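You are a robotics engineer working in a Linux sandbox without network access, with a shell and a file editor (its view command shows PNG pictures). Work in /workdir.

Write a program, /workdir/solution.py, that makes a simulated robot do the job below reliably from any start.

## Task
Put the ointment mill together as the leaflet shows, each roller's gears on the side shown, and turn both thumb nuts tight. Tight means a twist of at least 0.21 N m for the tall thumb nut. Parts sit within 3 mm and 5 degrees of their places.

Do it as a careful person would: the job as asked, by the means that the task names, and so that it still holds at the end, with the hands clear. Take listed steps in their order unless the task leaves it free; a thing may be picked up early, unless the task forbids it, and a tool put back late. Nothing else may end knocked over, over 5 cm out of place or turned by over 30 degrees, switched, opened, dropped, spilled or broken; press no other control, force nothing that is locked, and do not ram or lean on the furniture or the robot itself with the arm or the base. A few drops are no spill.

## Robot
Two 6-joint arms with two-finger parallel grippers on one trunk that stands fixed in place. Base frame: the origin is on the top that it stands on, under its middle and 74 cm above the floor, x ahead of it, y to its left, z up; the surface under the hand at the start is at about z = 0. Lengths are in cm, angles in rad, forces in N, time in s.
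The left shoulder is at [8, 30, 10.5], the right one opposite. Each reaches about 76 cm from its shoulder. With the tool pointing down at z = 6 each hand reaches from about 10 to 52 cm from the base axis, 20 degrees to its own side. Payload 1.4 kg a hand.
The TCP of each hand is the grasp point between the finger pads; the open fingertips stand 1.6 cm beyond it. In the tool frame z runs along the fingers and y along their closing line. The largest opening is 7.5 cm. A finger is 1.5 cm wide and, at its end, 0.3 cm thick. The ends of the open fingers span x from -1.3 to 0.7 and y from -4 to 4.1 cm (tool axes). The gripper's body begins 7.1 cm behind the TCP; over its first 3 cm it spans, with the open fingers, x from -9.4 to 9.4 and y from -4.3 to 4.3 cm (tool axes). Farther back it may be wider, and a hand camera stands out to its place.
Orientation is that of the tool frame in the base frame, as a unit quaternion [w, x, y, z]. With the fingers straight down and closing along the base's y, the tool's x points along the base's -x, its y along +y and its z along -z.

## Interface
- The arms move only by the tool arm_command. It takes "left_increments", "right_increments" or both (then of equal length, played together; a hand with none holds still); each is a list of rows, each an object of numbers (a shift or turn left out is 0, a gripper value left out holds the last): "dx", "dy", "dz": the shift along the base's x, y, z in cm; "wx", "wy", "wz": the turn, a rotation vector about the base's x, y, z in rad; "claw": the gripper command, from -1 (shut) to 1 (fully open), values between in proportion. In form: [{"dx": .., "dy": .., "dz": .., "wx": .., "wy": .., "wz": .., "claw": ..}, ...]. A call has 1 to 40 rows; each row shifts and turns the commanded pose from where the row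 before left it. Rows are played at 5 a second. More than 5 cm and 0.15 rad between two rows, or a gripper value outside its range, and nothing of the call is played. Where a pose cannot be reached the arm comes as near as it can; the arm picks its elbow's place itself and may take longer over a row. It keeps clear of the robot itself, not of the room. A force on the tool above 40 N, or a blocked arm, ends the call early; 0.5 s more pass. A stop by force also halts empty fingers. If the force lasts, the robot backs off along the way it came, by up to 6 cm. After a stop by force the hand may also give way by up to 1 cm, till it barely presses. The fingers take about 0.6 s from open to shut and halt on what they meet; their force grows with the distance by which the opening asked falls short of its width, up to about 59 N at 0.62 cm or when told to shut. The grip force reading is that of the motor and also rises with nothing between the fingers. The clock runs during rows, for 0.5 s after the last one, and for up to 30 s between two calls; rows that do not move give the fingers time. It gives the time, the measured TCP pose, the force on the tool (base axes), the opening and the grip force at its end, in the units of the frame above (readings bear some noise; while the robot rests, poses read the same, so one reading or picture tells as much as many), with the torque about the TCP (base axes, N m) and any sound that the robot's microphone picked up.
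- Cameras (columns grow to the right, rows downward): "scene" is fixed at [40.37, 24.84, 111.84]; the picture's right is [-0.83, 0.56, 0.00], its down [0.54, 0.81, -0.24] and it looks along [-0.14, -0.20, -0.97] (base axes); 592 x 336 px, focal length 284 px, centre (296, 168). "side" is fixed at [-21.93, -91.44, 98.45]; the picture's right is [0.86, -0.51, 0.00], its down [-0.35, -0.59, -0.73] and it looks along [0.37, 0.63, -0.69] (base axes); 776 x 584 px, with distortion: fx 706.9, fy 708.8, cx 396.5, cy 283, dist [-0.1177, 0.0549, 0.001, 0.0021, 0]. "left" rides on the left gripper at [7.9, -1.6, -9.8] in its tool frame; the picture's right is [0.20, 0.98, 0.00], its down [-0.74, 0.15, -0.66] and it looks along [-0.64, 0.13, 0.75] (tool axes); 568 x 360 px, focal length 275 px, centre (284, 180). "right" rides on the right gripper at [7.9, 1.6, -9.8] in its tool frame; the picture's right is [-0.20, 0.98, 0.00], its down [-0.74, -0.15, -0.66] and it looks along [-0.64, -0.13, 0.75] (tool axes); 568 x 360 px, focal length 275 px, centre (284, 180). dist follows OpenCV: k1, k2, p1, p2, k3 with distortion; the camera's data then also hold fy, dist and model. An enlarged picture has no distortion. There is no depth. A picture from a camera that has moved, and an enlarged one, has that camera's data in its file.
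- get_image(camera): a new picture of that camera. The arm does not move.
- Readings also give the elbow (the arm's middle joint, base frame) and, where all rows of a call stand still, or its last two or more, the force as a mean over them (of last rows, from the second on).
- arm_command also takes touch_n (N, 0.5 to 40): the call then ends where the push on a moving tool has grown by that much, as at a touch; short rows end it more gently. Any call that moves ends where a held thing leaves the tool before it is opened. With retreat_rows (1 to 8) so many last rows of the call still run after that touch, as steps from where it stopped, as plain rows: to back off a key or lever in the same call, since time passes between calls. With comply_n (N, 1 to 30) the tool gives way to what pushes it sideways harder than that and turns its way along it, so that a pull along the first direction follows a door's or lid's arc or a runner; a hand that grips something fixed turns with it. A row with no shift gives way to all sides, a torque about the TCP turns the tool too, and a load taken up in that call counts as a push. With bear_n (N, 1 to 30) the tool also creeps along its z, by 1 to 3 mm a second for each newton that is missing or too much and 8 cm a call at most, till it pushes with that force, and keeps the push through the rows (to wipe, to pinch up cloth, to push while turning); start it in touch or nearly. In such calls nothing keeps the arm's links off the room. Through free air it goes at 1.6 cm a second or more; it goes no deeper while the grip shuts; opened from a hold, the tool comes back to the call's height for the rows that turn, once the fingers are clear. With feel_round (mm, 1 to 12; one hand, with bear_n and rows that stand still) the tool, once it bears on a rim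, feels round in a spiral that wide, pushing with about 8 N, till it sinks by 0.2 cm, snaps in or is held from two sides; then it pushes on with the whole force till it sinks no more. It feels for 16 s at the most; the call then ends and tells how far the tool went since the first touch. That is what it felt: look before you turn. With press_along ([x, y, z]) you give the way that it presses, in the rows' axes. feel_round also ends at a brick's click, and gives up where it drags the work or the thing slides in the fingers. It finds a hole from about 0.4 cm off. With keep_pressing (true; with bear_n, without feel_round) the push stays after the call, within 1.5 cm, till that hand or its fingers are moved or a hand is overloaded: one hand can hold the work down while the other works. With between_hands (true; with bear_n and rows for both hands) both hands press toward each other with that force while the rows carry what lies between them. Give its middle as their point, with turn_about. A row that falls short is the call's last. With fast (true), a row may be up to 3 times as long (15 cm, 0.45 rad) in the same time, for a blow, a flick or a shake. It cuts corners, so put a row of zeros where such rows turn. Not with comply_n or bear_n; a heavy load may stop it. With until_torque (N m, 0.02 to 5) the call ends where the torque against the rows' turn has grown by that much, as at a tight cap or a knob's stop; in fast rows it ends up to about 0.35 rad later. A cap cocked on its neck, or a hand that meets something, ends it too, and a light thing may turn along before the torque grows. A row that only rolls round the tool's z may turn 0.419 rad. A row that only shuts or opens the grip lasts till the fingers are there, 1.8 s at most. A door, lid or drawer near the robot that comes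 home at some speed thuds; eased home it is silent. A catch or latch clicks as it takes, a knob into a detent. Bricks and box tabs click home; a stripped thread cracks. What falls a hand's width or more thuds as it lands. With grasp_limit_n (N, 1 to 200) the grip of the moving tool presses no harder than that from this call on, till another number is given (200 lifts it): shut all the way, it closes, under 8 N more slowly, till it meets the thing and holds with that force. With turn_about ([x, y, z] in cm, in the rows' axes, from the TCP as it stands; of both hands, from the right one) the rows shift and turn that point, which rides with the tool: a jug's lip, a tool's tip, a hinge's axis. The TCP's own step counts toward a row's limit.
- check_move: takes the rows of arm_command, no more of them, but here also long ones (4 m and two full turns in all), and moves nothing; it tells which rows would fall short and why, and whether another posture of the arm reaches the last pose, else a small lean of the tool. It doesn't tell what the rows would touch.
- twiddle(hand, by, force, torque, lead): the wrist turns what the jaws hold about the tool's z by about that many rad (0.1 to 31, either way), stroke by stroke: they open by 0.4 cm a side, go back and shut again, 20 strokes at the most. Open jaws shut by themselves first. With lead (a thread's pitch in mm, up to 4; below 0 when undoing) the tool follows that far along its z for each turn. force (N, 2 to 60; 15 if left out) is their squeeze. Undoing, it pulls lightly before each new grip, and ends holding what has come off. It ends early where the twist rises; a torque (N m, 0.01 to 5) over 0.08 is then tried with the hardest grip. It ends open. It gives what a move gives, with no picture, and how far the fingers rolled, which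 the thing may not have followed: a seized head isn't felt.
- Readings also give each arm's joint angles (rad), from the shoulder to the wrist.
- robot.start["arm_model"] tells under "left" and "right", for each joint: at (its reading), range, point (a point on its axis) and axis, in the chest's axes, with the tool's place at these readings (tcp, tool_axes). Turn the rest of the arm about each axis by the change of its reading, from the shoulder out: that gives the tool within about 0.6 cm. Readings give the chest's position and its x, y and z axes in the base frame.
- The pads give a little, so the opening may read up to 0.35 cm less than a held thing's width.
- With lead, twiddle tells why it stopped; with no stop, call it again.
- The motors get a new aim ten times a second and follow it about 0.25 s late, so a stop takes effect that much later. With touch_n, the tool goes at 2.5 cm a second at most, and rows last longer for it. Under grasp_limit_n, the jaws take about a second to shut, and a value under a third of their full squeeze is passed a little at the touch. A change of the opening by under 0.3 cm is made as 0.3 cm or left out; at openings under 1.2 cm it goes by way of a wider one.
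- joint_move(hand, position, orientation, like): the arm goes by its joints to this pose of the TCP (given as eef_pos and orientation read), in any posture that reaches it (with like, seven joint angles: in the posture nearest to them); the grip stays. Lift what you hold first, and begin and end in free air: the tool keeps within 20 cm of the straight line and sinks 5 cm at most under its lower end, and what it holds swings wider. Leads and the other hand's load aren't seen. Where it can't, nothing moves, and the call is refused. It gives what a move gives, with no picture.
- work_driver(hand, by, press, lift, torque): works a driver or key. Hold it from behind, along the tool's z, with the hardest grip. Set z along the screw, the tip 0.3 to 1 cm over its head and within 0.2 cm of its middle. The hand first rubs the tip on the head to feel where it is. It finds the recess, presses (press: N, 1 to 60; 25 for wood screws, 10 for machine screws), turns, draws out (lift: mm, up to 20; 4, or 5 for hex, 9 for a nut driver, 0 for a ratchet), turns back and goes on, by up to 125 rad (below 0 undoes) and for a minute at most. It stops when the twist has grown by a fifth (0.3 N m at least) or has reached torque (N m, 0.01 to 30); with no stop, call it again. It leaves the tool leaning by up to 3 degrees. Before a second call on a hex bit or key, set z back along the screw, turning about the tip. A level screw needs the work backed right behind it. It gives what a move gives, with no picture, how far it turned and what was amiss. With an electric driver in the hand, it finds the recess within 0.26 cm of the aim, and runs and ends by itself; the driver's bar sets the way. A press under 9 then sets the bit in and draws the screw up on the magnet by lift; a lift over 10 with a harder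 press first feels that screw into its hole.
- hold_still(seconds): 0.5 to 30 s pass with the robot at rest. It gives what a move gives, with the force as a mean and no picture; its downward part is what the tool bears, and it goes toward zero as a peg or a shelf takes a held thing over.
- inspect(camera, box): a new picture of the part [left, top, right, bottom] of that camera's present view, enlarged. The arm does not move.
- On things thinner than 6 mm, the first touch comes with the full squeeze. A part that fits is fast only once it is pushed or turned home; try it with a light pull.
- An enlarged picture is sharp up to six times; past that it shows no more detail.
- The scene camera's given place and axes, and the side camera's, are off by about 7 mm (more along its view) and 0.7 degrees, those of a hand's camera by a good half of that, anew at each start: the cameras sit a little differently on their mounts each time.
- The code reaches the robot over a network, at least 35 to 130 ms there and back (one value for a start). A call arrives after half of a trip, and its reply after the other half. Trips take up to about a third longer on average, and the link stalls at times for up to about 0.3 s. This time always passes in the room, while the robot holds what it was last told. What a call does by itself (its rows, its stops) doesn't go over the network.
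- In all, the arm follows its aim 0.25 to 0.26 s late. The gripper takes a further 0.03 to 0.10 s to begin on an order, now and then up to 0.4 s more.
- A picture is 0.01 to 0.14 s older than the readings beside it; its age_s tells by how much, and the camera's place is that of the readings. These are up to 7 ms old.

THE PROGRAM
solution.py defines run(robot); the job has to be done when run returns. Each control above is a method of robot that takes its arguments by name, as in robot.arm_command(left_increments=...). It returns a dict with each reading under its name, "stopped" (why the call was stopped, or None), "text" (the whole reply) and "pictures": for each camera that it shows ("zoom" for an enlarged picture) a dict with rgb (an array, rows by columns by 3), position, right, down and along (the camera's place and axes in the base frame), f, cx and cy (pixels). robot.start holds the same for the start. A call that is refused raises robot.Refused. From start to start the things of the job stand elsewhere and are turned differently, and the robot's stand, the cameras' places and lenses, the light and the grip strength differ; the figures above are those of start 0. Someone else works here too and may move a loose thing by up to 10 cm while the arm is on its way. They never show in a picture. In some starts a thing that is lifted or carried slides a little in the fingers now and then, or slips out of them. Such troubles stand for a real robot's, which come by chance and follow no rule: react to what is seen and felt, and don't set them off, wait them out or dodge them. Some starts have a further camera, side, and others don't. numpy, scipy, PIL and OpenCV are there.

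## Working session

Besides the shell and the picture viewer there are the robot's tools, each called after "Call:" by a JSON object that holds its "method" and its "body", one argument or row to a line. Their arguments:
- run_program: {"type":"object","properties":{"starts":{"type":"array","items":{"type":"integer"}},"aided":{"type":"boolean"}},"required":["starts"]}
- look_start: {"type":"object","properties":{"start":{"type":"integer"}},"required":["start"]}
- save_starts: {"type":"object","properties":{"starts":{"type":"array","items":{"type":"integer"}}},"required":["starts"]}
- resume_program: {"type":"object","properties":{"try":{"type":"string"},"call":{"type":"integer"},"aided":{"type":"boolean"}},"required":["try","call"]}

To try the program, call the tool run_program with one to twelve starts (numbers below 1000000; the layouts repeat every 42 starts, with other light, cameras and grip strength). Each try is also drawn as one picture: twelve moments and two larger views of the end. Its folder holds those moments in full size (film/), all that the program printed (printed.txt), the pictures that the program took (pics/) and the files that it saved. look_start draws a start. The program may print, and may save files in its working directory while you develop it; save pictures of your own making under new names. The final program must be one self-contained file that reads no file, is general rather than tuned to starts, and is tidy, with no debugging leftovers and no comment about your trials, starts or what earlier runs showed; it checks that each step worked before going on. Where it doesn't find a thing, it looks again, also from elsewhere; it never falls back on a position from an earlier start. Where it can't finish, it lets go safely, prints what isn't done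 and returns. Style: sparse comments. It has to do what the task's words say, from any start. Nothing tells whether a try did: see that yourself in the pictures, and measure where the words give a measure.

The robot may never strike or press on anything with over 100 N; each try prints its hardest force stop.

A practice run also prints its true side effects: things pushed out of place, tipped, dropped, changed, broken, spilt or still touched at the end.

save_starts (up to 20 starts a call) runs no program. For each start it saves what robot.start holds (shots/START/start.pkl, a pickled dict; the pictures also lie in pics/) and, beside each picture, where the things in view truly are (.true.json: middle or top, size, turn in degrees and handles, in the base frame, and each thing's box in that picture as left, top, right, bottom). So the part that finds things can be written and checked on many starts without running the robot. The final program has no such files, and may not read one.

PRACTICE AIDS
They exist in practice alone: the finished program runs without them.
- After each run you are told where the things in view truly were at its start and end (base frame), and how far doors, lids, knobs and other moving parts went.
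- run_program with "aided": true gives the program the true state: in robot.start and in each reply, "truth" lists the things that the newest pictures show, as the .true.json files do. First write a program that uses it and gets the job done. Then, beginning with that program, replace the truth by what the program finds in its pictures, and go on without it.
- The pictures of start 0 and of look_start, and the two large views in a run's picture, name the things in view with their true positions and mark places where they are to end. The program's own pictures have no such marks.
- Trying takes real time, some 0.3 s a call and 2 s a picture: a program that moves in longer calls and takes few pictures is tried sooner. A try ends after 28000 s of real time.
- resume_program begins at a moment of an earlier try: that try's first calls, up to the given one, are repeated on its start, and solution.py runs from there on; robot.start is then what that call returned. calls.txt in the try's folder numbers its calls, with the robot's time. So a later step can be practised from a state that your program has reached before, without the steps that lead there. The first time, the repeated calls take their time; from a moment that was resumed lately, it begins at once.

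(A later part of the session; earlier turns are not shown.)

```bash
cd /workdir; mkdir -p dev; cat > dev/lay.py <<'E'
import json,glob,pickle,numpy as np
def truth(s):
    T={}
    for f in sorted(glob.glob(f'/workdir/shots/{s}/pics/*.true.json')):
        for t in json.load(open(f))['things']:
            T[(t['name'],tuple(t.get('centre',t.get('top',()))))]=t
    return list(T.values())
if __name__=='__main__':
  for s in range(44):
    d=pickle.load(open(f'shots/{s}/start.pkl','rb'))
    print('==',s,[(c,p['rgb'].shape[:2],p['f'],np.round(p['position']).tolist()) for c,p in d['pictures'].items()])
    print('   '+'; '.join(f"{t['name'].replace(' geared roller','').replace('ointment mill ','').replace('roller draining ','').replace('tall thumb ','').replace('bearing ','')} {t['centre'][0]:.0f},{t['centre'][1]:.0f} {t['yaw']:.0f}" for t in truth(s)))
E
python3 dev/lay.py
```

```text
== 0 [('scene', (336, 592), 283.8, [40.0, 25.0, 112.0]), ('right', (360, 568), 275.0, [32.0, -28.0, 22.0]), ('left', (360, 568), 275.0, [32.0, 28.0, 21.0]), ('side', (584, 776), 706.9, [-22.0, -91.0, 98.0])]
   drip pan 16,-16 -34; outlet chute 37,-19 -88; feed hopper 24,-33 -1; bar 21,-43 -80; bar 47,-28 -123; red 34,34 -19; yellow 36,41 -19; green 31,27 -19; nut 51,28 -26; nut 62,36 -127; rack 34,36 -19; frame 30,5 -90; leaflet 65,9 -89; batch label box 70,-53 -102
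== 1 [('scene', (336, 592), 317.4, [35.0, 22.0, 118.0]), ('right', (360, 568), 275.0, [32.0, -28.0, 22.0]), ('left', (360, 568), 275.0, [32.0, 28.0, 21.0]), ('side', (584, 776), 706.9, [-27.0, -118.0, 118.0])]
   drip pan 40,-6 98; outlet chute 54,-18 82; feed hopper 17,-12 114; bar 20,3 86; bar 41,-23 -64; red 36,37 3; yellow 35,44 3; green 36,30 3; nut 39,59 179; nut 15,23 13; rack 35,39 3; frame 30,15 -90; leaflet 66,13 -90; batch label box 70,-43 -102
== 2 [('scene', (336, 592), 317.7, [36.0, 36.0, 117.0]), ('right', (360, 568), 275.0, [32.0, -28.0, 22.0]), ('left', (360, 568), 275.0, [32.0, 28.0, 21.0]), ('side', (584, 776), 706.9, [-10.0, 90.0, 123.0])]
   drip pan 24,-5 57; outlet chute 47,-4 82; feed hopper 23,-24 -133; bar 40,-18 -135; bar 52,-31 -63; red 38,37 2; yellow 36,44 2; green 37,29 2; nut 52,38 -34; nut 29,55 85; rack 37,39 2; frame 30,15 -90; leaflet 66,15 -90; batch label box 70,-43 -102
== 3 [('scene', (336, 592), 351.3, [50.0, -13.0, 112.0]), ('right', (360, 568), 275.0, [32.0, -28.0, 22.0]), ('left', (360, 568), 275.0, [32.0, 28.0, 21.0]), ('side', (584, 776), 706.9, [-60.0, -101.0, 125.0])]
   drip pan 23,-22 -48; outlet chute 49,-6 -61; feed hopper 28,-44 114; bar 42,-28 170; bar 58,-29 -118; red 38,34 -6; yellow 38,41 -6; green 36,26 -6; nut 23,24 34; nut 57,29 -100; rack 37,36 -6; frame 30,5 -90; leaflet 67,2 -91; batch label box 70,-53 -102
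== 4 [('scene', (336, 592), 375.1, [51.0, -39.0, 142.0]), ('right', (360, 568), 275.0, [32.0, -28.0, 22.0]), ('left', (360, 568), 275.0, [32.0, 28.0, 21.0]), ('side', (584, 776), 706.9, [-27.0, -81.0, 106.0])]
   drip pan 22,-14 -130; outlet chute 40,-17 -105; feed hopper 36,-36 162; bar 22,-39 -13; bar 56,-33 -138; red 28,28 12; yellow 26,35 12; green 29,20 12; nut 46,18 108; nut 20,40 74; rack 27,30 12; frame 30,5 -90; leaflet 65,7 -93; batch label box 70,-53 -102
== 5 [('scene', (336, 592), 351.0, [4.0, -4.0, 110.0]), ('right', (360, 568), 275.0, [32.0, -28.0, 22.0]), ('left', (360, 568), 275.0, [32.0, 28.0, 21.0]), ('side', (584, 776), 706.9, [-11.0, -82.0, 111.0])]
   drip pan 21,-15 175; outlet chute 62,-26 -64; feed hopper 23,-36 73; bar 42,-22 93; bar 38,-34 -4; red 38,30 -15; yellow 39,38 -15; green 35,23 -15; nut 17,20 -165; nut 52,38 -18; rack 38,33 -15; frame 30,5 -90; leaflet 65,8 -87; batch label box 70,-53 -102
== 6 [('scene', (336, 592), 305.7, [7.0, 10.0, 112.0]), ('right', (360, 568), 275.0, [12.0, -51.0, 22.0]), ('left', (360, 568), 275.0, [32.0, 28.0, 20.0]), ('side', (584, 776), 705.8, [21.0, -97.0, 117.0])]
   drip pan 23,-22 -77; outlet chute 51,-31 112; feed hopper 16,-44 92; bar 64,-31 -47; bar 41,-44 166; red 38,23 -1; yellow 38,31 -1; green 37,16 -1; nut 50,10 74; nut 22,24 58; rack 38,26 -1; leaflet 66,5 -90; frame 30,-5 -90; cream base tub 70,55 -78
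== 7 [('scene', (336, 592), 461.6, [65.0, -19.0, 147.0]), ('right', (360, 568), 275.0, [32.0, -28.0, 22.0]), ('left', (360, 568), 275.0, [32.0, 28.0, 21.0]), ('side', (584, 776), 706.9, [-18.0, -92.0, 98.0])]
   drip pan 34,-17 -76; outlet chute 48,-12 -101; feed hopper 27,-38 -77; bar 53,-26 74; bar 56,-34 -116; red 37,29 13; yellow 34,36 13; green 38,22 13; nut 50,26 145; nut 20,52 -45; rack 36,32 13; frame 30,5 -90; leaflet 66,5 -90; batch label box 70,-53 -102
== 8 [('scene', (336, 592), 461.6, [-10.0, 23.0, 115.0]), ('right', (360, 568), 275.0, [32.0, -28.0, 22.0]), ('left', (360, 568), 275.0, [16.0, 48.0, 21.0]), ('side', (584, 776), 706.9, [-2.0, -94.0, 113.0])]
   drip pan 14,-8 -75; outlet chute 47,-11 -75; feed hopper 25,-30 46; bar 58,-35 -129; bar 40,-27 -128; red 34,34 -1; yellow 33,41 -1; green 33,26 -1; nut 59,40 29; nut 45,48 179; rack 33,36 -1; batch label box 70,-48 -102; frame 30,10 -90
== 9 [('scene', (336, 592), 331.9, [45.0, 5.0, 120.0]), ('right', (360, 568), 275.0, [32.0, -28.0, 22.0]), ('left', (360, 568), 275.0, [32.0, 28.0, 21.0]), ('side', (584, 776), 706.9, [-59.0, 165.0, 144.0])]
   drip pan 34,-23 -7; outlet chute 46,-30 98; feed hopper 29,-48 75; bar 21,-34 -6; bar 52,-46 164; red 38,16 -7; yellow 38,24 -7; green 37,9 -7; nut 25,48 -85; nut 53,20 122; rack 38,18 -7; frame 30,-5 -90; leaflet 64,-10 -87; cream base tub 70,55 -78
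== 10 [('scene', (336, 592), 279.4, [18.0, 24.0, 115.0]), ('right', (360, 568), 275.0, [32.0, -28.0, 22.0]), ('left', (360, 568), 275.0, [32.0, 28.0, 21.0]), ('side', (584, 776), 706.9, [-42.0, -66.0, 103.0])]
   drip pan 38,-9 -107; outlet chute 48,10 63; feed hopper 14,-12 -165; bar 27,-32 -141; bar 52,-23 100; red 43,41 16; yellow 40,48 16; green 44,34 16; nut 21,59 91; nut 13,40 -60; rack 41,43 16; frame 30,15 -90; leaflet 66,14 -90; batch label box 70,-43 -102
== 11 [('scene', (336, 592), 322.8, [5.0, -31.0, 118.0]), ('right', (360, 568), 275.0, [32.0, -28.0, 22.0]), ('left', (360, 568), 275.0, [32.0, 28.0, 21.0]), ('side', (584, 776), 706.9, [-27.0, -100.0, 117.0])]
   drip pan 20,-35 -21; outlet chute 43,-38 -83; feed hopper 12,-52 -29; bar 36,-64 -53; bar 57,-56 -128; red 36,16 7; yellow 34,23 7; green 36,8 7; nut 59,5 -118; nut 12,3 -2; rack 35,18 7; frame 30,-15 -90; leaflet 63,-21 -95; cream base tub 70,45 -78
== 12 [('scene', (336, 592), 362.8, [8.0, -12.0, 116.0]), ('right', (360, 568), 275.0, [32.0, -28.0, 22.0]), ('left', (360, 568), 275.0, [32.0, 28.0, 21.0]), ('side', (584, 776), 658.6, [53.0, -99.0, 105.0])]
   drip pan 18,-12 -169; outlet chute 41,-14 157; feed hopper 38,-34 -125; bar 47,-40 -1; bar 54,-18 180; red 35,35 -8; yellow 35,43 -8; green 33,28 -8; nut 30,21 -86; nut 45,14 134; rack 34,38 -8; frame 30,5 -90; leaflet 66,5 -90; batch label box 70,-53 -102
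== 13 [('scene', (336, 592), 461.6, [-21.0, 22.0, 138.0]), ('right', (360, 568), 275.0, [32.0, -28.0, 22.0]), ('left', (360, 568), 275.0, [32.0, 28.0, 21.0]), ('side', (584, 776), 706.9, [-44.0, 91.0, 89.0])]
   drip pan 38,-10 25; outlet chute 42,24 79; feed hopper 22,-8 -54; bar 55,-22 99; bar 24,-29 54; red 27,31 3; yellow 25,38 3; green 26,23 3; nut 25,51 163; nut 39,51 -61; rack 26,33 3; frame 25,10 -90; leaflet 61,7 -90; batch label box 65,-48 -102
== 14 [('scene', (336, 592), 408.1, [12.0, 29.0, 104.0]), ('right', (360, 568), 275.0, [32.0, -28.0, 22.0]), ('left', (360, 568), 275.0, [32.0, 28.0, 21.0]), ('side', (584, 776), 706.9, [7.0, 135.0, 112.0])]
   drip pan 18,-18 -147; outlet chute 49,-0 96; feed hopper 28,-38 120; bar 40,-37 179; bar 35,-13 -174; red 45,30 -11; yellow 45,37 -11; green 42,22 -11; nut 15,23 98; nut 16,18 126; rack 44,32 -11; frame 30,5 -90; leaflet 67,4 -91; batch label box 70,-53 -102
== 15 [('scene', (336, 592), 458.8, [-26.0, -23.0, 145.0]), ('right', (360, 568), 275.0, [9.0, -52.0, 22.0]), ('left', (360, 568), 275.0, [32.0, 28.0, 20.0]), ('side', (584, 776), 706.9, [46.0, -110.0, 112.0])]
   drip pan 34,-35 118; outlet chute 50,-30 81; feed hopper 10,-49 -162; bar 40,-50 126; bar 62,-44 60; red 28,11 -22; yellow 30,18 -22; green 25,4 -22; nut 45,22 -8; nut 47,29 40; rack 28,13 -22; cream base tub 70,45 -78; frame 30,-15 -90
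== 16 [('scene', (336, 592), 338.9, [17.0, 15.0, 120.0]), ('right', (360, 568), 275.0, [32.0, -28.0, 22.0]), ('left', (360, 568), 275.0, [14.0, 49.0, 21.0]), ('side', (584, 776), 539.2, [-10.0, 74.0, 93.0])]
   drip pan 13,2 180; outlet chute 41,-6 -34; feed hopper 23,-12 84; bar 35,-33 -98; bar 56,-22 -31; red 34,48 -22; yellow 36,55 -22; green 31,41 -22; nut 47,15 -120; nut 47,25 77; rack 34,51 -22; batch label box 70,-43 -102; frame 30,15 -90
== 17 [('scene', (336, 592), 334.8, [43.0, -37.0, 118.0]), ('right', (360, 568), 275.0, [32.0, -28.0, 22.0]), ('left', (360, 568), 275.0, [32.0, 28.0, 22.0]), ('side', (584, 776), 659.6, [-24.0, 35.0, 89.0])]
   drip pan 45,-33 146; outlet chute 44,-62 139; feed hopper 18,-59 -8; bar 16,-46 -79; bar 30,-48 164; red 34,16 6; yellow 33,23 6; green 34,8 6; nut 51,-12 178; nut 45,-5 -149; rack 33,18 6; frame 30,-15 -90; leaflet 66,-15 -90; cream base tub 70,45 -78
== 18 [('scene', (336, 592), 358.9, [10.0, 34.0, 111.0]), ('right', (360, 568), 275.0, [32.0, -28.0, 22.0]), ('left', (360, 568), 275.0, [32.0, 28.0, 21.0]), ('side', (584, 776), 706.9, [-32.0, -74.0, 106.0])]
   drip pan 24,-14 -173; outlet chute 42,-17 -91; feed hopper 21,-34 94; bar 42,-37 -90; bar 52,-9 -167; red 35,29 -20; yellow 37,36 -20; green 32,22 -20; nut 30,52 -72; nut 54,45 91; rack 35,31 -20; frame 30,5 -90; leaflet 66,5 -90; batch label box 70,-53 -102
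== 19 [('scene', (336, 592), 400.6, [20.0, 11.0, 156.0]), ('right', (360, 568), 275.0, [12.0, -50.0, 22.0]), ('left', (360, 568), 275.0, [32.0, 28.0, 21.0]), ('side', (584, 776), 706.9, [-21.0, -80.0, 126.0])]
   drip pan 41,-25 -151; outlet chute 55,-47 104; feed hopper 22,-38 175; bar 17,-52 24; bar 42,-46 14; red 31,19 -14; yellow 32,27 -14; green 28,12 -14; nut 46,15 -53; nut 42,42 -67; rack 31,22 -14; frame 30,-5 -90; cream base tub 70,55 -78; leaflet 61,-9 -88
== 20 [('scene', (336, 592), 461.6, [32.0, 21.0, 152.0]), ('right', (360, 568), 275.0, [32.0, -28.0, 22.0]), ('left', (360, 568), 275.0, [32.0, 28.0, 21.0]), ('side', (584, 776), 706.9, [-30.0, -53.0, 74.0])]
   drip pan 38,-13 175; outlet chute 60,-19 104; feed hopper 18,-11 -175; bar 29,-36 144; bar 40,-32 -173; red 26,39 -1; yellow 25,46 -1; green 24,32 -1; nut 28,23 2; nut 40,28 10; leaflet 58,18 -98; rack 25,42 -1; frame 30,10 -90; batch label box 70,-48 -102
== 21 [('scene', (336, 592), 369.1, [22.0, 42.0, 151.0]), ('right', (360, 568), 275.0, [32.0, -28.0, 22.0]), ('left', (360, 568), 275.0, [32.0, 28.0, 21.0]), ('side', (584, 776), 667.2, [-32.0, -53.0, 69.0])]
   drip pan 14,-6 -100; outlet chute 37,-9 154; feed hopper 23,-31 -62; bar 36,-23 20; bar 55,-18 -37; red 39,41 13; yellow 37,48 13; green 40,33 13; nut 37,64 -168; nut 52,58 146; rack 38,43 13; frame 30,15 -90; leaflet 65,13 -88; batch label box 70,-43 -102
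== 22 [('scene', (336, 592), 461.6, [65.0, 19.0, 148.0]), ('right', (360, 568), 275.0, [32.0, -28.0, 22.0]), ('left', (360, 568), 275.0, [32.0, 28.0, 22.0]), ('side', (584, 776), 706.9, [-42.0, -58.0, 113.0])]
   drip pan 25,-18 67; outlet chute 43,-15 -87; feed hopper 27,-38 -42; bar 36,-12 -172; bar 48,-31 139; red 29,32 -3; yellow 29,40 -3; green 28,25 -3; nut 26,58 97; nut 55,38 -112; rack 29,35 -3; frame 30,5 -90; leaflet 62,-2 -97; batch label box 70,-53 -102
== 23 [('scene', (336, 592), 287.4, [45.0, -47.0, 114.0]), ('right', (360, 568), 275.0, [32.0, -28.0, 22.0]), ('left', (360, 568), 275.0, [32.0, 28.0, 21.0]), ('side', (584, 776), 706.9, [-43.0, -143.0, 111.0])]
   drip pan 28,-28 138; outlet chute 51,-36 98; feed hopper 31,-55 -136; bar 43,-33 173; bar 51,-51 -142; red 37,20 -3; yellow 36,27 -3; green 36,12 -3; nut 51,42 77; nut 49,12 110; rack 36,22 -3; frame 30,-5 -90; leaflet 67,-8 -90; cream base tub 70,55 -78
== 24 [('scene', (336, 592), 387.7, [11.0, 7.0, 116.0]), ('right', (360, 568), 275.0, [32.0, -28.0, 22.0]), ('left', (360, 568), 275.0, [17.0, 47.0, 21.0]), ('side', (584, 776), 706.9, [-12.0, -71.0, 117.0])]
   drip pan 26,-7 -50; outlet chute 48,-3 49; feed hopper 48,-29 142; bar 37,-22 -2; bar 31,-26 -155; red 32,40 32; yellow 27,45 32; green 35,33 32; nut 47,22 11; nut 58,52 -14; rack 30,41 32; batch label box 70,-43 -102; frame 30,15 -90
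== 25 [('scene', (336, 592), 332.1, [9.0, 43.0, 113.0]), ('right', (360, 568), 275.0, [32.0, -28.0, 22.0]), ('left', (360, 568), 275.0, [15.0, 49.0, 21.0]), ('side', (584, 776), 605.1, [-28.0, -53.0, 80.0])]
   drip pan 17,-11 -113; outlet chute 37,-13 -62; feed hopper 25,-28 -28; bar 52,-0 -20; bar 44,-35 151; red 36,45 21; yellow 33,52 21; green 38,38 21; nut 55,49 177; nut 25,28 180; rack 34,47 21; batch label box 70,-43 -102; frame 30,15 -90
== 26 [('scene', (336, 592), 461.6, [62.0, -26.0, 147.0]), ('right', (360, 568), 275.0, [32.0, -28.0, 22.0]), ('left', (360, 568), 275.0, [32.0, 28.0, 21.0]), ('side', (584, 776), 706.9, [-37.0, -89.0, 111.0])]
   drip pan 36,-42 -87; outlet chute 50,-23 -98; feed hopper 16,-47 -13; bar 39,-62 8; bar 59,-42 -118; red 30,7 7; yellow 29,15 7; green 30,-0 7; nut 42,21 71; nut 18,27 -143; frame 30,-15 -90; rack 29,10 7; leaflet 66,-15 -90; cream base tub 70,45 -78
== 27 [('scene', (336, 592), 461.6, [-7.0, 28.0, 140.0]), ('right', (360, 568), 275.0, [32.0, -28.0, 22.0]), ('left', (360, 568), 275.0, [32.0, 28.0, 21.0]), ('side', (584, 776), 706.9, [-32.0, -102.0, 130.0])]
   drip pan 24,-3 -64; outlet chute 47,-3 -90; feed hopper 32,-19 -143; bar 60,-12 90; bar 33,-33 65; red 27,40 -14; yellow 28,47 -14; green 25,33 -14; nut 43,27 138; nut 45,42 58; frame 30,15 -90; rack 27,42 -14; leaflet 64,21 -86; batch label box 70,-43 -102
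== 28 [('scene', (336, 592), 320.4, [29.0, -17.0, 120.0]), ('right', (360, 568), 275.0, [32.0, -28.0, 22.0]), ('left', (360, 568), 275.0, [32.0, 28.0, 21.0]), ('side', (584, 776), 575.1, [-11.0, 63.0, 81.0])]
   drip pan 28,-22 -85; outlet chute 47,-29 -165; feed hopper 27,-36 4; bar 61,-44 -104; bar 19,-47 -17; red 44,17 -19; yellow 45,24 -19; green 40,10 -19; nut 33,40 -26; nut 28,8 85; rack 44,20 -19; frame 30,-5 -90; leaflet 66,-5 -90; cream base tub 70,55 -78
== 29 [('scene', (336, 592), 435.1, [45.0, -59.0, 140.0]), ('right', (360, 568), 275.0, [32.0, -28.0, 22.0]), ('left', (360, 568), 275.0, [32.0, 28.0, 21.0]), ('side', (584, 776), 700.9, [-9.0, -87.0, 123.0])]
   drip pan 23,-32 87; outlet chute 45,-34 8; feed hopper 16,-53 -53; bar 38,-50 5; bar 46,-45 -48; red 26,8 -34; yellow 30,15 -34; green 21,2 -34; nut 43,18 132; nut 39,32 103; frame 30,-15 -90; rack 27,11 -34; leaflet 67,-15 -91; cream base tub 70,45 -78
== 30 [('scene', (336, 592), 304.7, [13.0, 49.0, 106.0]), ('right', (360, 568), 275.0, [32.0, -28.0, 22.0]), ('left', (360, 568), 275.0, [32.0, 28.0, 21.0]), ('side', (584, 776), 706.9, [54.0, 160.0, 102.0])]
   drip pan 16,-3 -90; outlet chute 47,8 81; feed hopper 18,-21 -84; bar 36,-25 -5; bar 56,-12 -117; red 33,39 -10; yellow 34,47 -10; green 31,32 -10; nut 50,45 154; nut 34,60 129; rack 33,42 -10; frame 30,15 -90; leaflet 64,17 -94; batch label box 70,-43 -102
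== 31 [('scene', (336, 592), 391.6, [20.0, 8.0, 121.0]), ('right', (360, 568), 275.0, [32.0, -28.0, 22.0]), ('left', (360, 568), 275.0, [13.0, 50.0, 21.0]), ('side', (584, 776), 570.2, [-11.0, -66.0, 68.0])]
   drip pan 17,-1 96; outlet chute 62,-11 26; feed hopper 36,-22 168; bar 23,-12 64; bar 34,-38 85; red 30,43 -8; yellow 30,51 -8; green 28,36 -8; nut 43,55 -174; nut 33,66 -103; rack 29,46 -8; batch label box 70,-43 -102; frame 30,15 -90; leaflet 57,27 -88
== 32 [('scene', (336, 592), 380.5, [38.0, -13.0, 115.0]), ('right', (360, 568), 275.0, [32.0, -28.0, 22.0]), ('left', (360, 568), 275.0, [32.0, 28.0, 21.0]), ('side', (584, 776), 706.9, [-13.0, -79.0, 121.0])]
   drip pan 25,-20 -97; outlet chute 48,-1 72; feed hopper 20,-36 73; bar 39,-21 -33; bar 44,-44 -73; red 43,28 5; yellow 42,35 5; green 43,20 5; nut 21,40 79; nut 28,22 0; rack 42,30 5; frame 30,5 -90; leaflet 65,5 -89; batch label box 70,-53 -102
== 33 [('scene', (336, 592), 302.5, [23.0, 30.0, 116.0]), ('right', (360, 568), 275.0, [32.0, -28.0, 23.0]), ('left', (360, 568), 275.0, [13.0, 50.0, 22.0]), ('side', (584, 776), 706.9, [-34.0, 91.0, 160.0])]
   drip pan 26,-6 -91; outlet chute 42,-13 -145; feed hopper 29,-26 -95; bar 11,-11 -65; bar 60,-18 110; red 31,39 2; yellow 29,46 2; green 30,31 2; nut 57,59 47; nut 39,58 -154; rack 30,41 2; batch label box 65,-43 -102; frame 25,15 -90
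== 34 [('scene', (336, 592), 461.6, [36.0, 9.0, 116.0]), ('right', (360, 568), 275.0, [32.0, -28.0, 22.0]), ('left', (360, 568), 275.0, [32.0, 28.0, 21.0]), ('side', (584, 776), 692.2, [-25.0, -34.0, 91.0])]
   drip pan 15,-2 170; outlet chute 40,-8 4; feed hopper 28,-24 126; bar 37,-21 175; bar 48,-26 -91; red 37,37 17; yellow 34,44 17; green 38,30 17; nut 14,53 108; nut 23,57 -32; rack 35,39 17; frame 30,15 -90; leaflet 64,14 -92; batch label box 70,-43 -102
== 35 [('scene', (336, 592), 455.2, [-5.0, 16.0, 111.0]), ('right', (360, 568), 275.0, [32.0, -28.0, 22.0]), ('left', (360, 568), 275.0, [16.0, 47.0, 21.0]), ('side', (584, 776), 706.9, [-54.0, -81.0, 143.0])]
   drip pan 29,-4 151; outlet chute 45,-13 110; feed hopper 25,-23 -173; bar 42,-34 154; bar 27,-33 -39; red 43,44 16; yellow 40,51 16; green 44,36 16; nut 46,18 -121; nut 24,43 69; rack 41,46 16; batch label box 70,-43 -102; frame 30,15 -90
== 36 [('scene', (336, 592), 325.8, [43.0, 19.0, 121.0]), ('right', (360, 568), 275.0, [32.0, -28.0, 22.0]), ('left', (360, 568), 275.0, [32.0, 28.0, 21.0]), ('side', (584, 776), 706.9, [-51.0, 184.0, 141.0])]
   drip pan 56,-19 169; outlet chute 41,-5 -100; feed hopper 37,-39 110; bar 26,-17 -120; bar 50,-37 -39; red 26,35 29; yellow 22,42 29; green 29,28 29; nut 43,24 1; nut 34,63 -157; rack 24,37 29; frame 25,10 -90; leaflet 60,11 -88; batch label box 65,-48 -102
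== 37 [('scene', (336, 592), 378.7, [23.0, 15.0, 121.0]), ('right', (360, 568), 275.0, [32.0, -28.0, 22.0]), ('left', (360, 568), 275.0, [14.0, 49.0, 22.0]), ('side', (584, 776), 706.9, [-33.0, -47.0, 70.0])]
   drip pan 22,-9 97; outlet chute 43,-12 -94; feed hopper 25,-24 48; bar 28,0 83; bar 61,-24 -155; red 39,45 -24; yellow 41,52 -24; green 35,39 -24; nut 23,41 147; nut 43,29 -145; rack 39,48 -24; batch label box 70,-43 -102; frame 30,15 -90; leaflet 62,6 -93
== 38 [('scene', (336, 592), 393.9, [11.0, 2.0, 112.0]), ('right', (360, 568), 275.0, [32.0, -28.0, 22.0]), ('left', (360, 568), 275.0, [15.0, 48.0, 21.0]), ('side', (584, 776), 579.0, [36.0, 83.0, 80.0])]
   drip pan 26,-6 -43; outlet chute 49,20 86; feed hopper 46,-25 143; bar 20,-22 -1; bar 58,-21 -153; red 38,42 1; yellow 37,49 1; green 37,34 1; nut 52,31 77; nut 10,49 -143; rack 37,44 1; batch label box 70,-43 -102; frame 30,15 -90
== 39 [('scene', (336, 592), 287.9, [29.0, 23.0, 115.0]), ('right', (360, 568), 275.0, [32.0, -28.0, 22.0]), ('left', (360, 568), 275.0, [32.0, 28.0, 21.0]), ('side', (584, 776), 706.9, [-54.0, -99.0, 124.0])]
   drip pan 24,-11 -47; outlet chute 59,-15 142; feed hopper 24,-34 79; bar 40,-13 -163; bar 47,-34 -46; red 34,36 0; yellow 33,44 0; green 33,29 0; nut 46,30 -106; nut 21,53 41; rack 33,39 0; frame 30,15 -90; leaflet 65,16 -92; batch label box 70,-43 -102
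== 40 [('scene', (336, 592), 331.4, [24.0, 34.0, 157.0]), ('right', (360, 568), 275.0, [32.0, -28.0, 22.0]), ('left', (360, 568), 275.0, [32.0, 28.0, 21.0]), ('side', (584, 776), 706.9, [-25.0, -120.0, 128.0])]
   drip pan 18,-20 -8; outlet chute 42,-9 -119; feed hopper 39,-36 52; bar 59,-21 -34; bar 28,-2 115; red 42,41 -4; yellow 41,49 -4; green 40,34 -4; nut 45,66 -41; nut 27,34 -12; rack 41,44 -4; frame 30,15 -90; leaflet 63,10 -87; batch label box 70,-43 -102
== 41 [('scene', (336, 592), 383.4, [6.0, -23.0, 113.0]), ('right', (360, 568), 275.0, [32.0, -28.0, 22.0]), ('left', (360, 568), 275.0, [32.0, 28.0, 21.0]), ('side', (584, 776), 693.6, [-25.0, 60.0, 68.0])]
   drip pan 23,-26 112; outlet chute 47,-20 16; feed hopper 43,-38 -104; bar 32,-49 -32; bar 63,-39 39; red 34,20 24; yellow 30,26 24; green 36,13 24; nut 44,45 176; nut 50,21 -58; rack 32,22 24; frame 30,-5 -90; leaflet 66,-5 -90; cream base tub 70,55 -78
== 42 [('scene', (336, 592), 298.4, [58.0, 20.0, 109.0]), ('right', (360, 568), 275.0, [32.0, -28.0, 22.0]), ('left', (360, 568), 275.0, [32.0, 28.0, 21.0]), ('side', (584, 776), 706.9, [-35.0, -74.0, 107.0])]
   drip pan 16,-16 -34; outlet chute 37,-19 -88; feed hopper 24,-33 -1; bar 21,-43 -80; bar 47,-28 -123; red 34,34 -19; yellow 36,41 -19; green 31,27 -19; nut 51,28 -26; nut 62,36 -127; rack 34,36 -19; frame 30,5 -90; leaflet 65,9 -89; batch label box 70,-53 -102
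== 43 [('scene', (336, 592), 374.0, [52.0, 17.0, 114.0]), ('right', (360, 568), 275.0, [32.0, -28.0, 22.0]), ('left', (360, 568), 275.0, [32.0, 28.0, 21.0]), ('side', (584, 776), 595.3, [-38.0, 86.0, 50.0])]
   drip pan 40,-6 98; outlet chute 54,-18 82; feed hopper 17,-12 114; bar 20,3 86; bar 41,-23 -64; red 36,37 3; yellow 35,44 3; green 36,30 3; nut 39,59 179; nut 15,23 13; rack 35,39 3; frame 30,15 -90; leaflet 66,13 -90; batch label box 70,-43 -102
```

```bash
cd /workdir; cat > solution.py <<'E'
import numpy as np, time
def run(robot):
    t=time.time()
    r=robot.arm_command(left_increments=[dict(dx=-2,dy=3,dz=3)]*8,right_increments=[dict(dx=-2,dy=-3,dz=3)]*8)
    print(r['text'], list(r.keys()), list(r['pictures']), time.time()-t)
    for cam,box in [('side',[413,60,599,261]),('scene',[149,183,271,319]),('scene',[250,145,335,220]),('side',[313,190,428,308]),('scene',[295,210,370,300]),('scene',[190,60,315,165]),('side',[400,280,580,480]),('side',[280,140,430,230])]:
        t=time.time()
        r=robot.inspect(camera=cam,box=box)
        print(r['text'], list(r.keys()), {a:(b if a!='rgb' else b.shape) for a,b in r['pictures']['zoom'].items()}, time.time()-t)
E
```

```text
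(no output)
```

Call:
{"method": "run_program", "body": {
  "starts": [0],
  "aided": true
}}

```text
start 0: the program ran to its end; ended at 2 s after 9 calls; force stops 0; side effects: none; picture: runs/005_start0/film.png
truly, at the start (base frame, cm): drip pan middle [16.4, -15.5, 0.9], turned -34.0 degrees; outlet chute middle [37.1, -18.9, 3.3], turned -88.0 degrees; feed hopper middle [23.8, -33.2, 1.9], turned -1.0 degrees; bearing bar middle [20.6, -42.8, 1.8], turned -80.0 degrees; bearing bar middle [47.3, -28.2, 1.8], turned -123.0 degrees; red geared roller middle [33.9, 33.5, 3.9], turned -19.0 degrees; yellow geared roller middle [35.5, 40.9, 3.9], turned -19.0 degrees; green geared roller middle [30.6, 26.7, 3.9], turned -19.0 degrees; tall thumb nut middle [50.8, 27.9, 1.5], turned -26.0 degrees; tall thumb nut middle [61.8, 36.4, 1.5], turned -127.0 degrees; roller draining rack middle [33.9, 36.1, 2.3], turned -19.0 degrees; ointment mill frame middle [30.4, 5.0, 7.2], turned -90.0 degrees; leaflet middle [65.1, 9.1, 13.3], turned -89.0 degrees; batch label box middle [69.9, -53.0, 2.5], turned -102.0 degrees
truly, at the end (base frame, cm): drip pan middle [16.4, -15.5, 0.9], turned -34.0 degrees; outlet chute middle [37.1, -18.9, 3.3], turned -88.0 degrees; feed hopper middle [23.8, -33.2, 1.9], turned -1.0 degrees; bearing bar middle [20.6, -42.8, 1.8], turned -80.0 degrees; bearing bar middle [47.3, -28.2, 1.8], turned -123.0 degrees; red geared roller middle [33.9, 33.5, 3.9], turned -19.0 degrees; yellow geared roller middle [35.5, 40.9, 3.9], turned -19.0 degrees; green geared roller middle [30.6, 26.7, 3.9], turned -19.0 degrees; tall thumb nut middle [50.8, 27.9, 1.5], turned -26.0 degrees; tall thumb nut middle [61.8, 36.4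, 1.5], turned -127.0 degrees; roller draining rack middle [33.9, 36.1, 2.3], turned -19.0 degrees; ointment mill frame middle [30.4, 5.0, 7.2], turned -90.0 degrees; leaflet middle [65.1, 9.1, 13.3], turned -89.0 degrees; batch label box middle [69.9, -53.0, 2.5], turned -102.0 degrees
592, 3)} 0.3476395606994629
4.48 times; it has an f, cx and cy of its own ['stopped', 'text', '4.48 times; it has an f, cx and cy of its own', 'truth', 'pictures'] {'position': array([ 40.37,  24.84, 111.84]), 'right': array([-0.8312,  0.556 ,  0.    ]), 'down': array([ 0.5394,  0.8063, -0.243 ]), 'along': array([-0.1351, -0.202 , -0.97  ]), 'f': 1271.4, 'cx': 311.7, 'cy': 103.0, 'age_s': 0.039, 'rgb': (336, 592, 3)} 0.3262970447540283
4.94 times; it has an f, cx and cy of its own ['stopped', 'text', '4.94 times; it has an f, cx and cy of its own', 'truth', 'pictures'] {'position': array([-21.93, -91.44,  98.45]), 'right': array([ 0.8625, -0.5061,  0.    ]), 'down': array([-0.348 , -0.5931, -0.726 ]), 'along': array([ 0.3674,  0.6262, -0.6877]), 'f': 3491.6, 'cx': 517.1, 'cy': 460.3, 'age_s': 0.037, 'rgb': (584, 776, 3)} 0.6288008689880371
3.73 times; it has an f, cx and cy of its own ['stopped', 'text', '3.73 times; it has an f, cx and cy of its own', 'truth', 'pictures'] {'position': array([ 40.37,  24.84, 111.84]), 'right': array([-0.8312,  0.556 ,  0.    ]), 'down': array([ 0.5394,  0.8063, -0.243 ]), 'along': array([-0.1351, -0.202 , -0.97  ]), 'f': 1059.5, 'cx': 159.7, 'cy': -156.8, 'age_s': 0.028, 'rgb': (336, 592, 3)} 0.31546664237976074
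3.20 times; it has an f, cx and cy of its own ['stopped', 'text', '3.20 times; it has an f, cx and cy of its own', 'truth', 'pictures'] {'position': array([ 40.37,  24.84, 111.84]), 'right': array([-0.8312,  0.556 ,  0.    ]), 'down': array([ 0.5394,  0.8063, -0.243 ]), 'along': array([-0.1351, -0.202 , -0.97  ]), 'f': 908.2, 'cx': 435.2, 'cy': 345.6, 'age_s': 0.035, 'rgb': (336, 592, 3)} 0.31018662452697754
2.88 times; it has an f, cx and cy of its own ['stopped', 'text', '2.88 times; it has an f, cx and cy of its own', 'truth', 'pictures'] {'position': array([-21.93, -91.44,  98.45]), 'right': array([ 0.8625, -0.5061,  0.    ]), 'down': array([-0.348 , -0.5931, -0.726 ]), 'along': array([ 0.3674,  0.6262, -0.6877]), 'f': 2039.2, 'cx': 114.8, 'cy': 8.6, 'age_s': 0.033, 'rgb': (584, 776, 3)} 0.6217191219329834
5.13 times; it has an f, cx and cy of its own ['stopped', 'text', '5.13 times; it has an f, cx and cy of its own', 'truth', 'pictures'] {'position': array([-21.93, -91.44,  98.45]), 'right': array([ 0.8625, -0.5061,  0.    ]), 'down': array([-0.348 , -0.5931, -0.726 ]), 'along': array([ 0.3674,  0.6262, -0.6877]), 'f': 3626.1, 'cx': 603.3, 'cy': 796.7, 'age_s': 0.026, 'rgb': (584, 776, 3)} 0.6069893836975098
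```

```bash
cd /workdir; ls -R runs/005_start0; head -c 3000 runs/005_start0/printed.txt; cat runs/005_start0/calls.txt
```

```text
runs/005_start0:
calls.txt
film
film.png
pics
printed.txt
solution.py

runs/005_start0/film:
00_0s.png
01_0s.png
02_0s.png
03_0s.png
04_0s.png
05_0s.png
06_2s.png
07_2s.png
08_2s.png
09_2s.png
10_2s.png
11_2s.png

runs/005_start0/pics:
000_left.json
000_left.png
000_right.json
000_right.png
000_scene.json
000_scene.png
000_side.json
000_side.png
002_zoom.json
002_zoom.png
003_zoom.json
003_zoom.png
004_zoom.json
004_zoom.png
005_zoom.json
005_zoom.png
006_zoom.json
006_zoom.png
007_zoom.json
007_zoom.png
008_zoom.json
008_zoom.png
009_zoom.json
009_zoom.png
clock: 1.0
left_eef_pos: [36.3, 34.62, 15.63]
left_orientation: [-0.008, -0.016, 1.0, -0.008]
left_ft_force: [-1.3, -0.4, -2.6]
left_moment: [-0.04, -0.06, 0.12]
left_gripper_width: 7.5
left_gripper_force: 0.0
left_joint angles: [-0.143, 0.332, 0.0, 1.318, 1.511, 1.557, -0.112]
left_elbow: [16.5, 31.5, 35.5]
left hand out of reach, approached as far as the arm can: row 2 (row 2: joint 4 at its end (1 is at the shoulder); short by 1.3 cm and 0.0 rad)
right_eef_pos: [37.39, -33.48, 15.06]
right_orientation: [-0.014, 0.014, 1.0, 0.009]
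right_ft_force: [-1.1, 0.5, -2.3]
right_moment: [-0.02, -0.08, -0.07]
right_gripper_width: 7.5
right_gripper_force: 0.1
right_joint angles: [-0.106, 0.379, 0.0, 1.276, 1.517, 1.557, -0.079]
right_elbow: [17.68, -31.31, 34.99]
right hand out of reach, approached as far as the arm can: row 2 (row 2: joint 4 at its end (1 is at the shoulder); short by 3.2 cm and 0.0 rad)
left joints allow a turn about the tool's z of: [1.92, -2.269]
right joints allow a turn about the tool's z of: [2.269, -1.92]
chest position: [-0.0, -0.01, 10.49]
chest axes: [[1.0, 0.0, 0.0], [0.0, 1.0, 0.0], [0.0, 0.0, 1.0]] ['stopped', 'text', 'clock', 'left_eef_pos', 'left_orientation', 'left_ft_force', 'left_moment', 'left_gripper_width', 'left_gripper_force', 'left_joint angles', 'left_elbow', 'left hand out of reach, approached as far as the arm can', 'right_eef_pos', 'right_orientation', 'right_ft_force', 'right_moment', 'right_gripper_width', 'right_gripper_force', 'right_joint angles', 'right_elbow', 'right hand out of reach, approached as far as the arm can', "left joints allow a turn about the tool's z of", "right joints allow a turn about the tool's z of", 'chest position', 'chest axes', 'truth', 'pictures'] [] 0.6670763492584229
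2.85 times; it has an f, cx and cy of its own ['stopped', 'text', '2.85 times; it has an f, cx and cy of its own', 'truth', 'pictures'] {'position': array([-21.93, -91.44,  98.45]), 'right': array([ 0.8625, -0.5061,  0.    ]), 'down': array([-0.348 , -0.5931, -0.726 ]), 'along': array([ 0.3674,  0.6262, -0.6877]), 'f': 2011.5, 'cx': 70.8, 'cy': 645.9, 'age_s': 0.021, 'rgb': (584, 776, 3)} 0.7603681087493896
2.47 times; it has an f, cx and cy of its own ['stopped', 'text', '2.47 times; it has an f, cx and cy of its own', 'truth', 'pictures'] {'position': array([ 40.37,  24.84, 111.84]), 'right': array([-0.8312,  0.556 ,  0.    ]), 'down': array([ 0.5394,  0.8063, -0.243 ]), 'along': array([-0.1351, -0.202 , -0.97  ]), 'f': 701.2, 'cx': 508.5, 'cy': -37.1, 'age_s': 0.043, 'rgb': (336, 592, 3)} 0.3476395606994629
4.48 times; it has an f, cx and cy of its own ['stopped', 'text', '4.48 times; it has an f, cx and cy of its own', 'truth', 'pictures'] {'position': array([ 40.37,  24.84, 111.84]), 'right': array([-0.8312,  0.556 ,  0.    ]), 'down': array([ 0.5394,  0.8063, -0.243 ]), 'along': array([-0.1351, -0.202 , -0.97  ]), 'f': 1271.4, 'cx': 311.7, 'cy': 103.0, 'age_s': 0.039, 'rgb': (336, 592, 3)} 0.3262970447540283
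1 1.0 s arm_command
2 1.1 s inspect
3 1.3 s inspect
4 1.5 s inspect
5 1.6 s inspect
6 1.8 s inspect
7 1.9 s inspect
8 2.0 s inspect
9 2.2 s inspect
```

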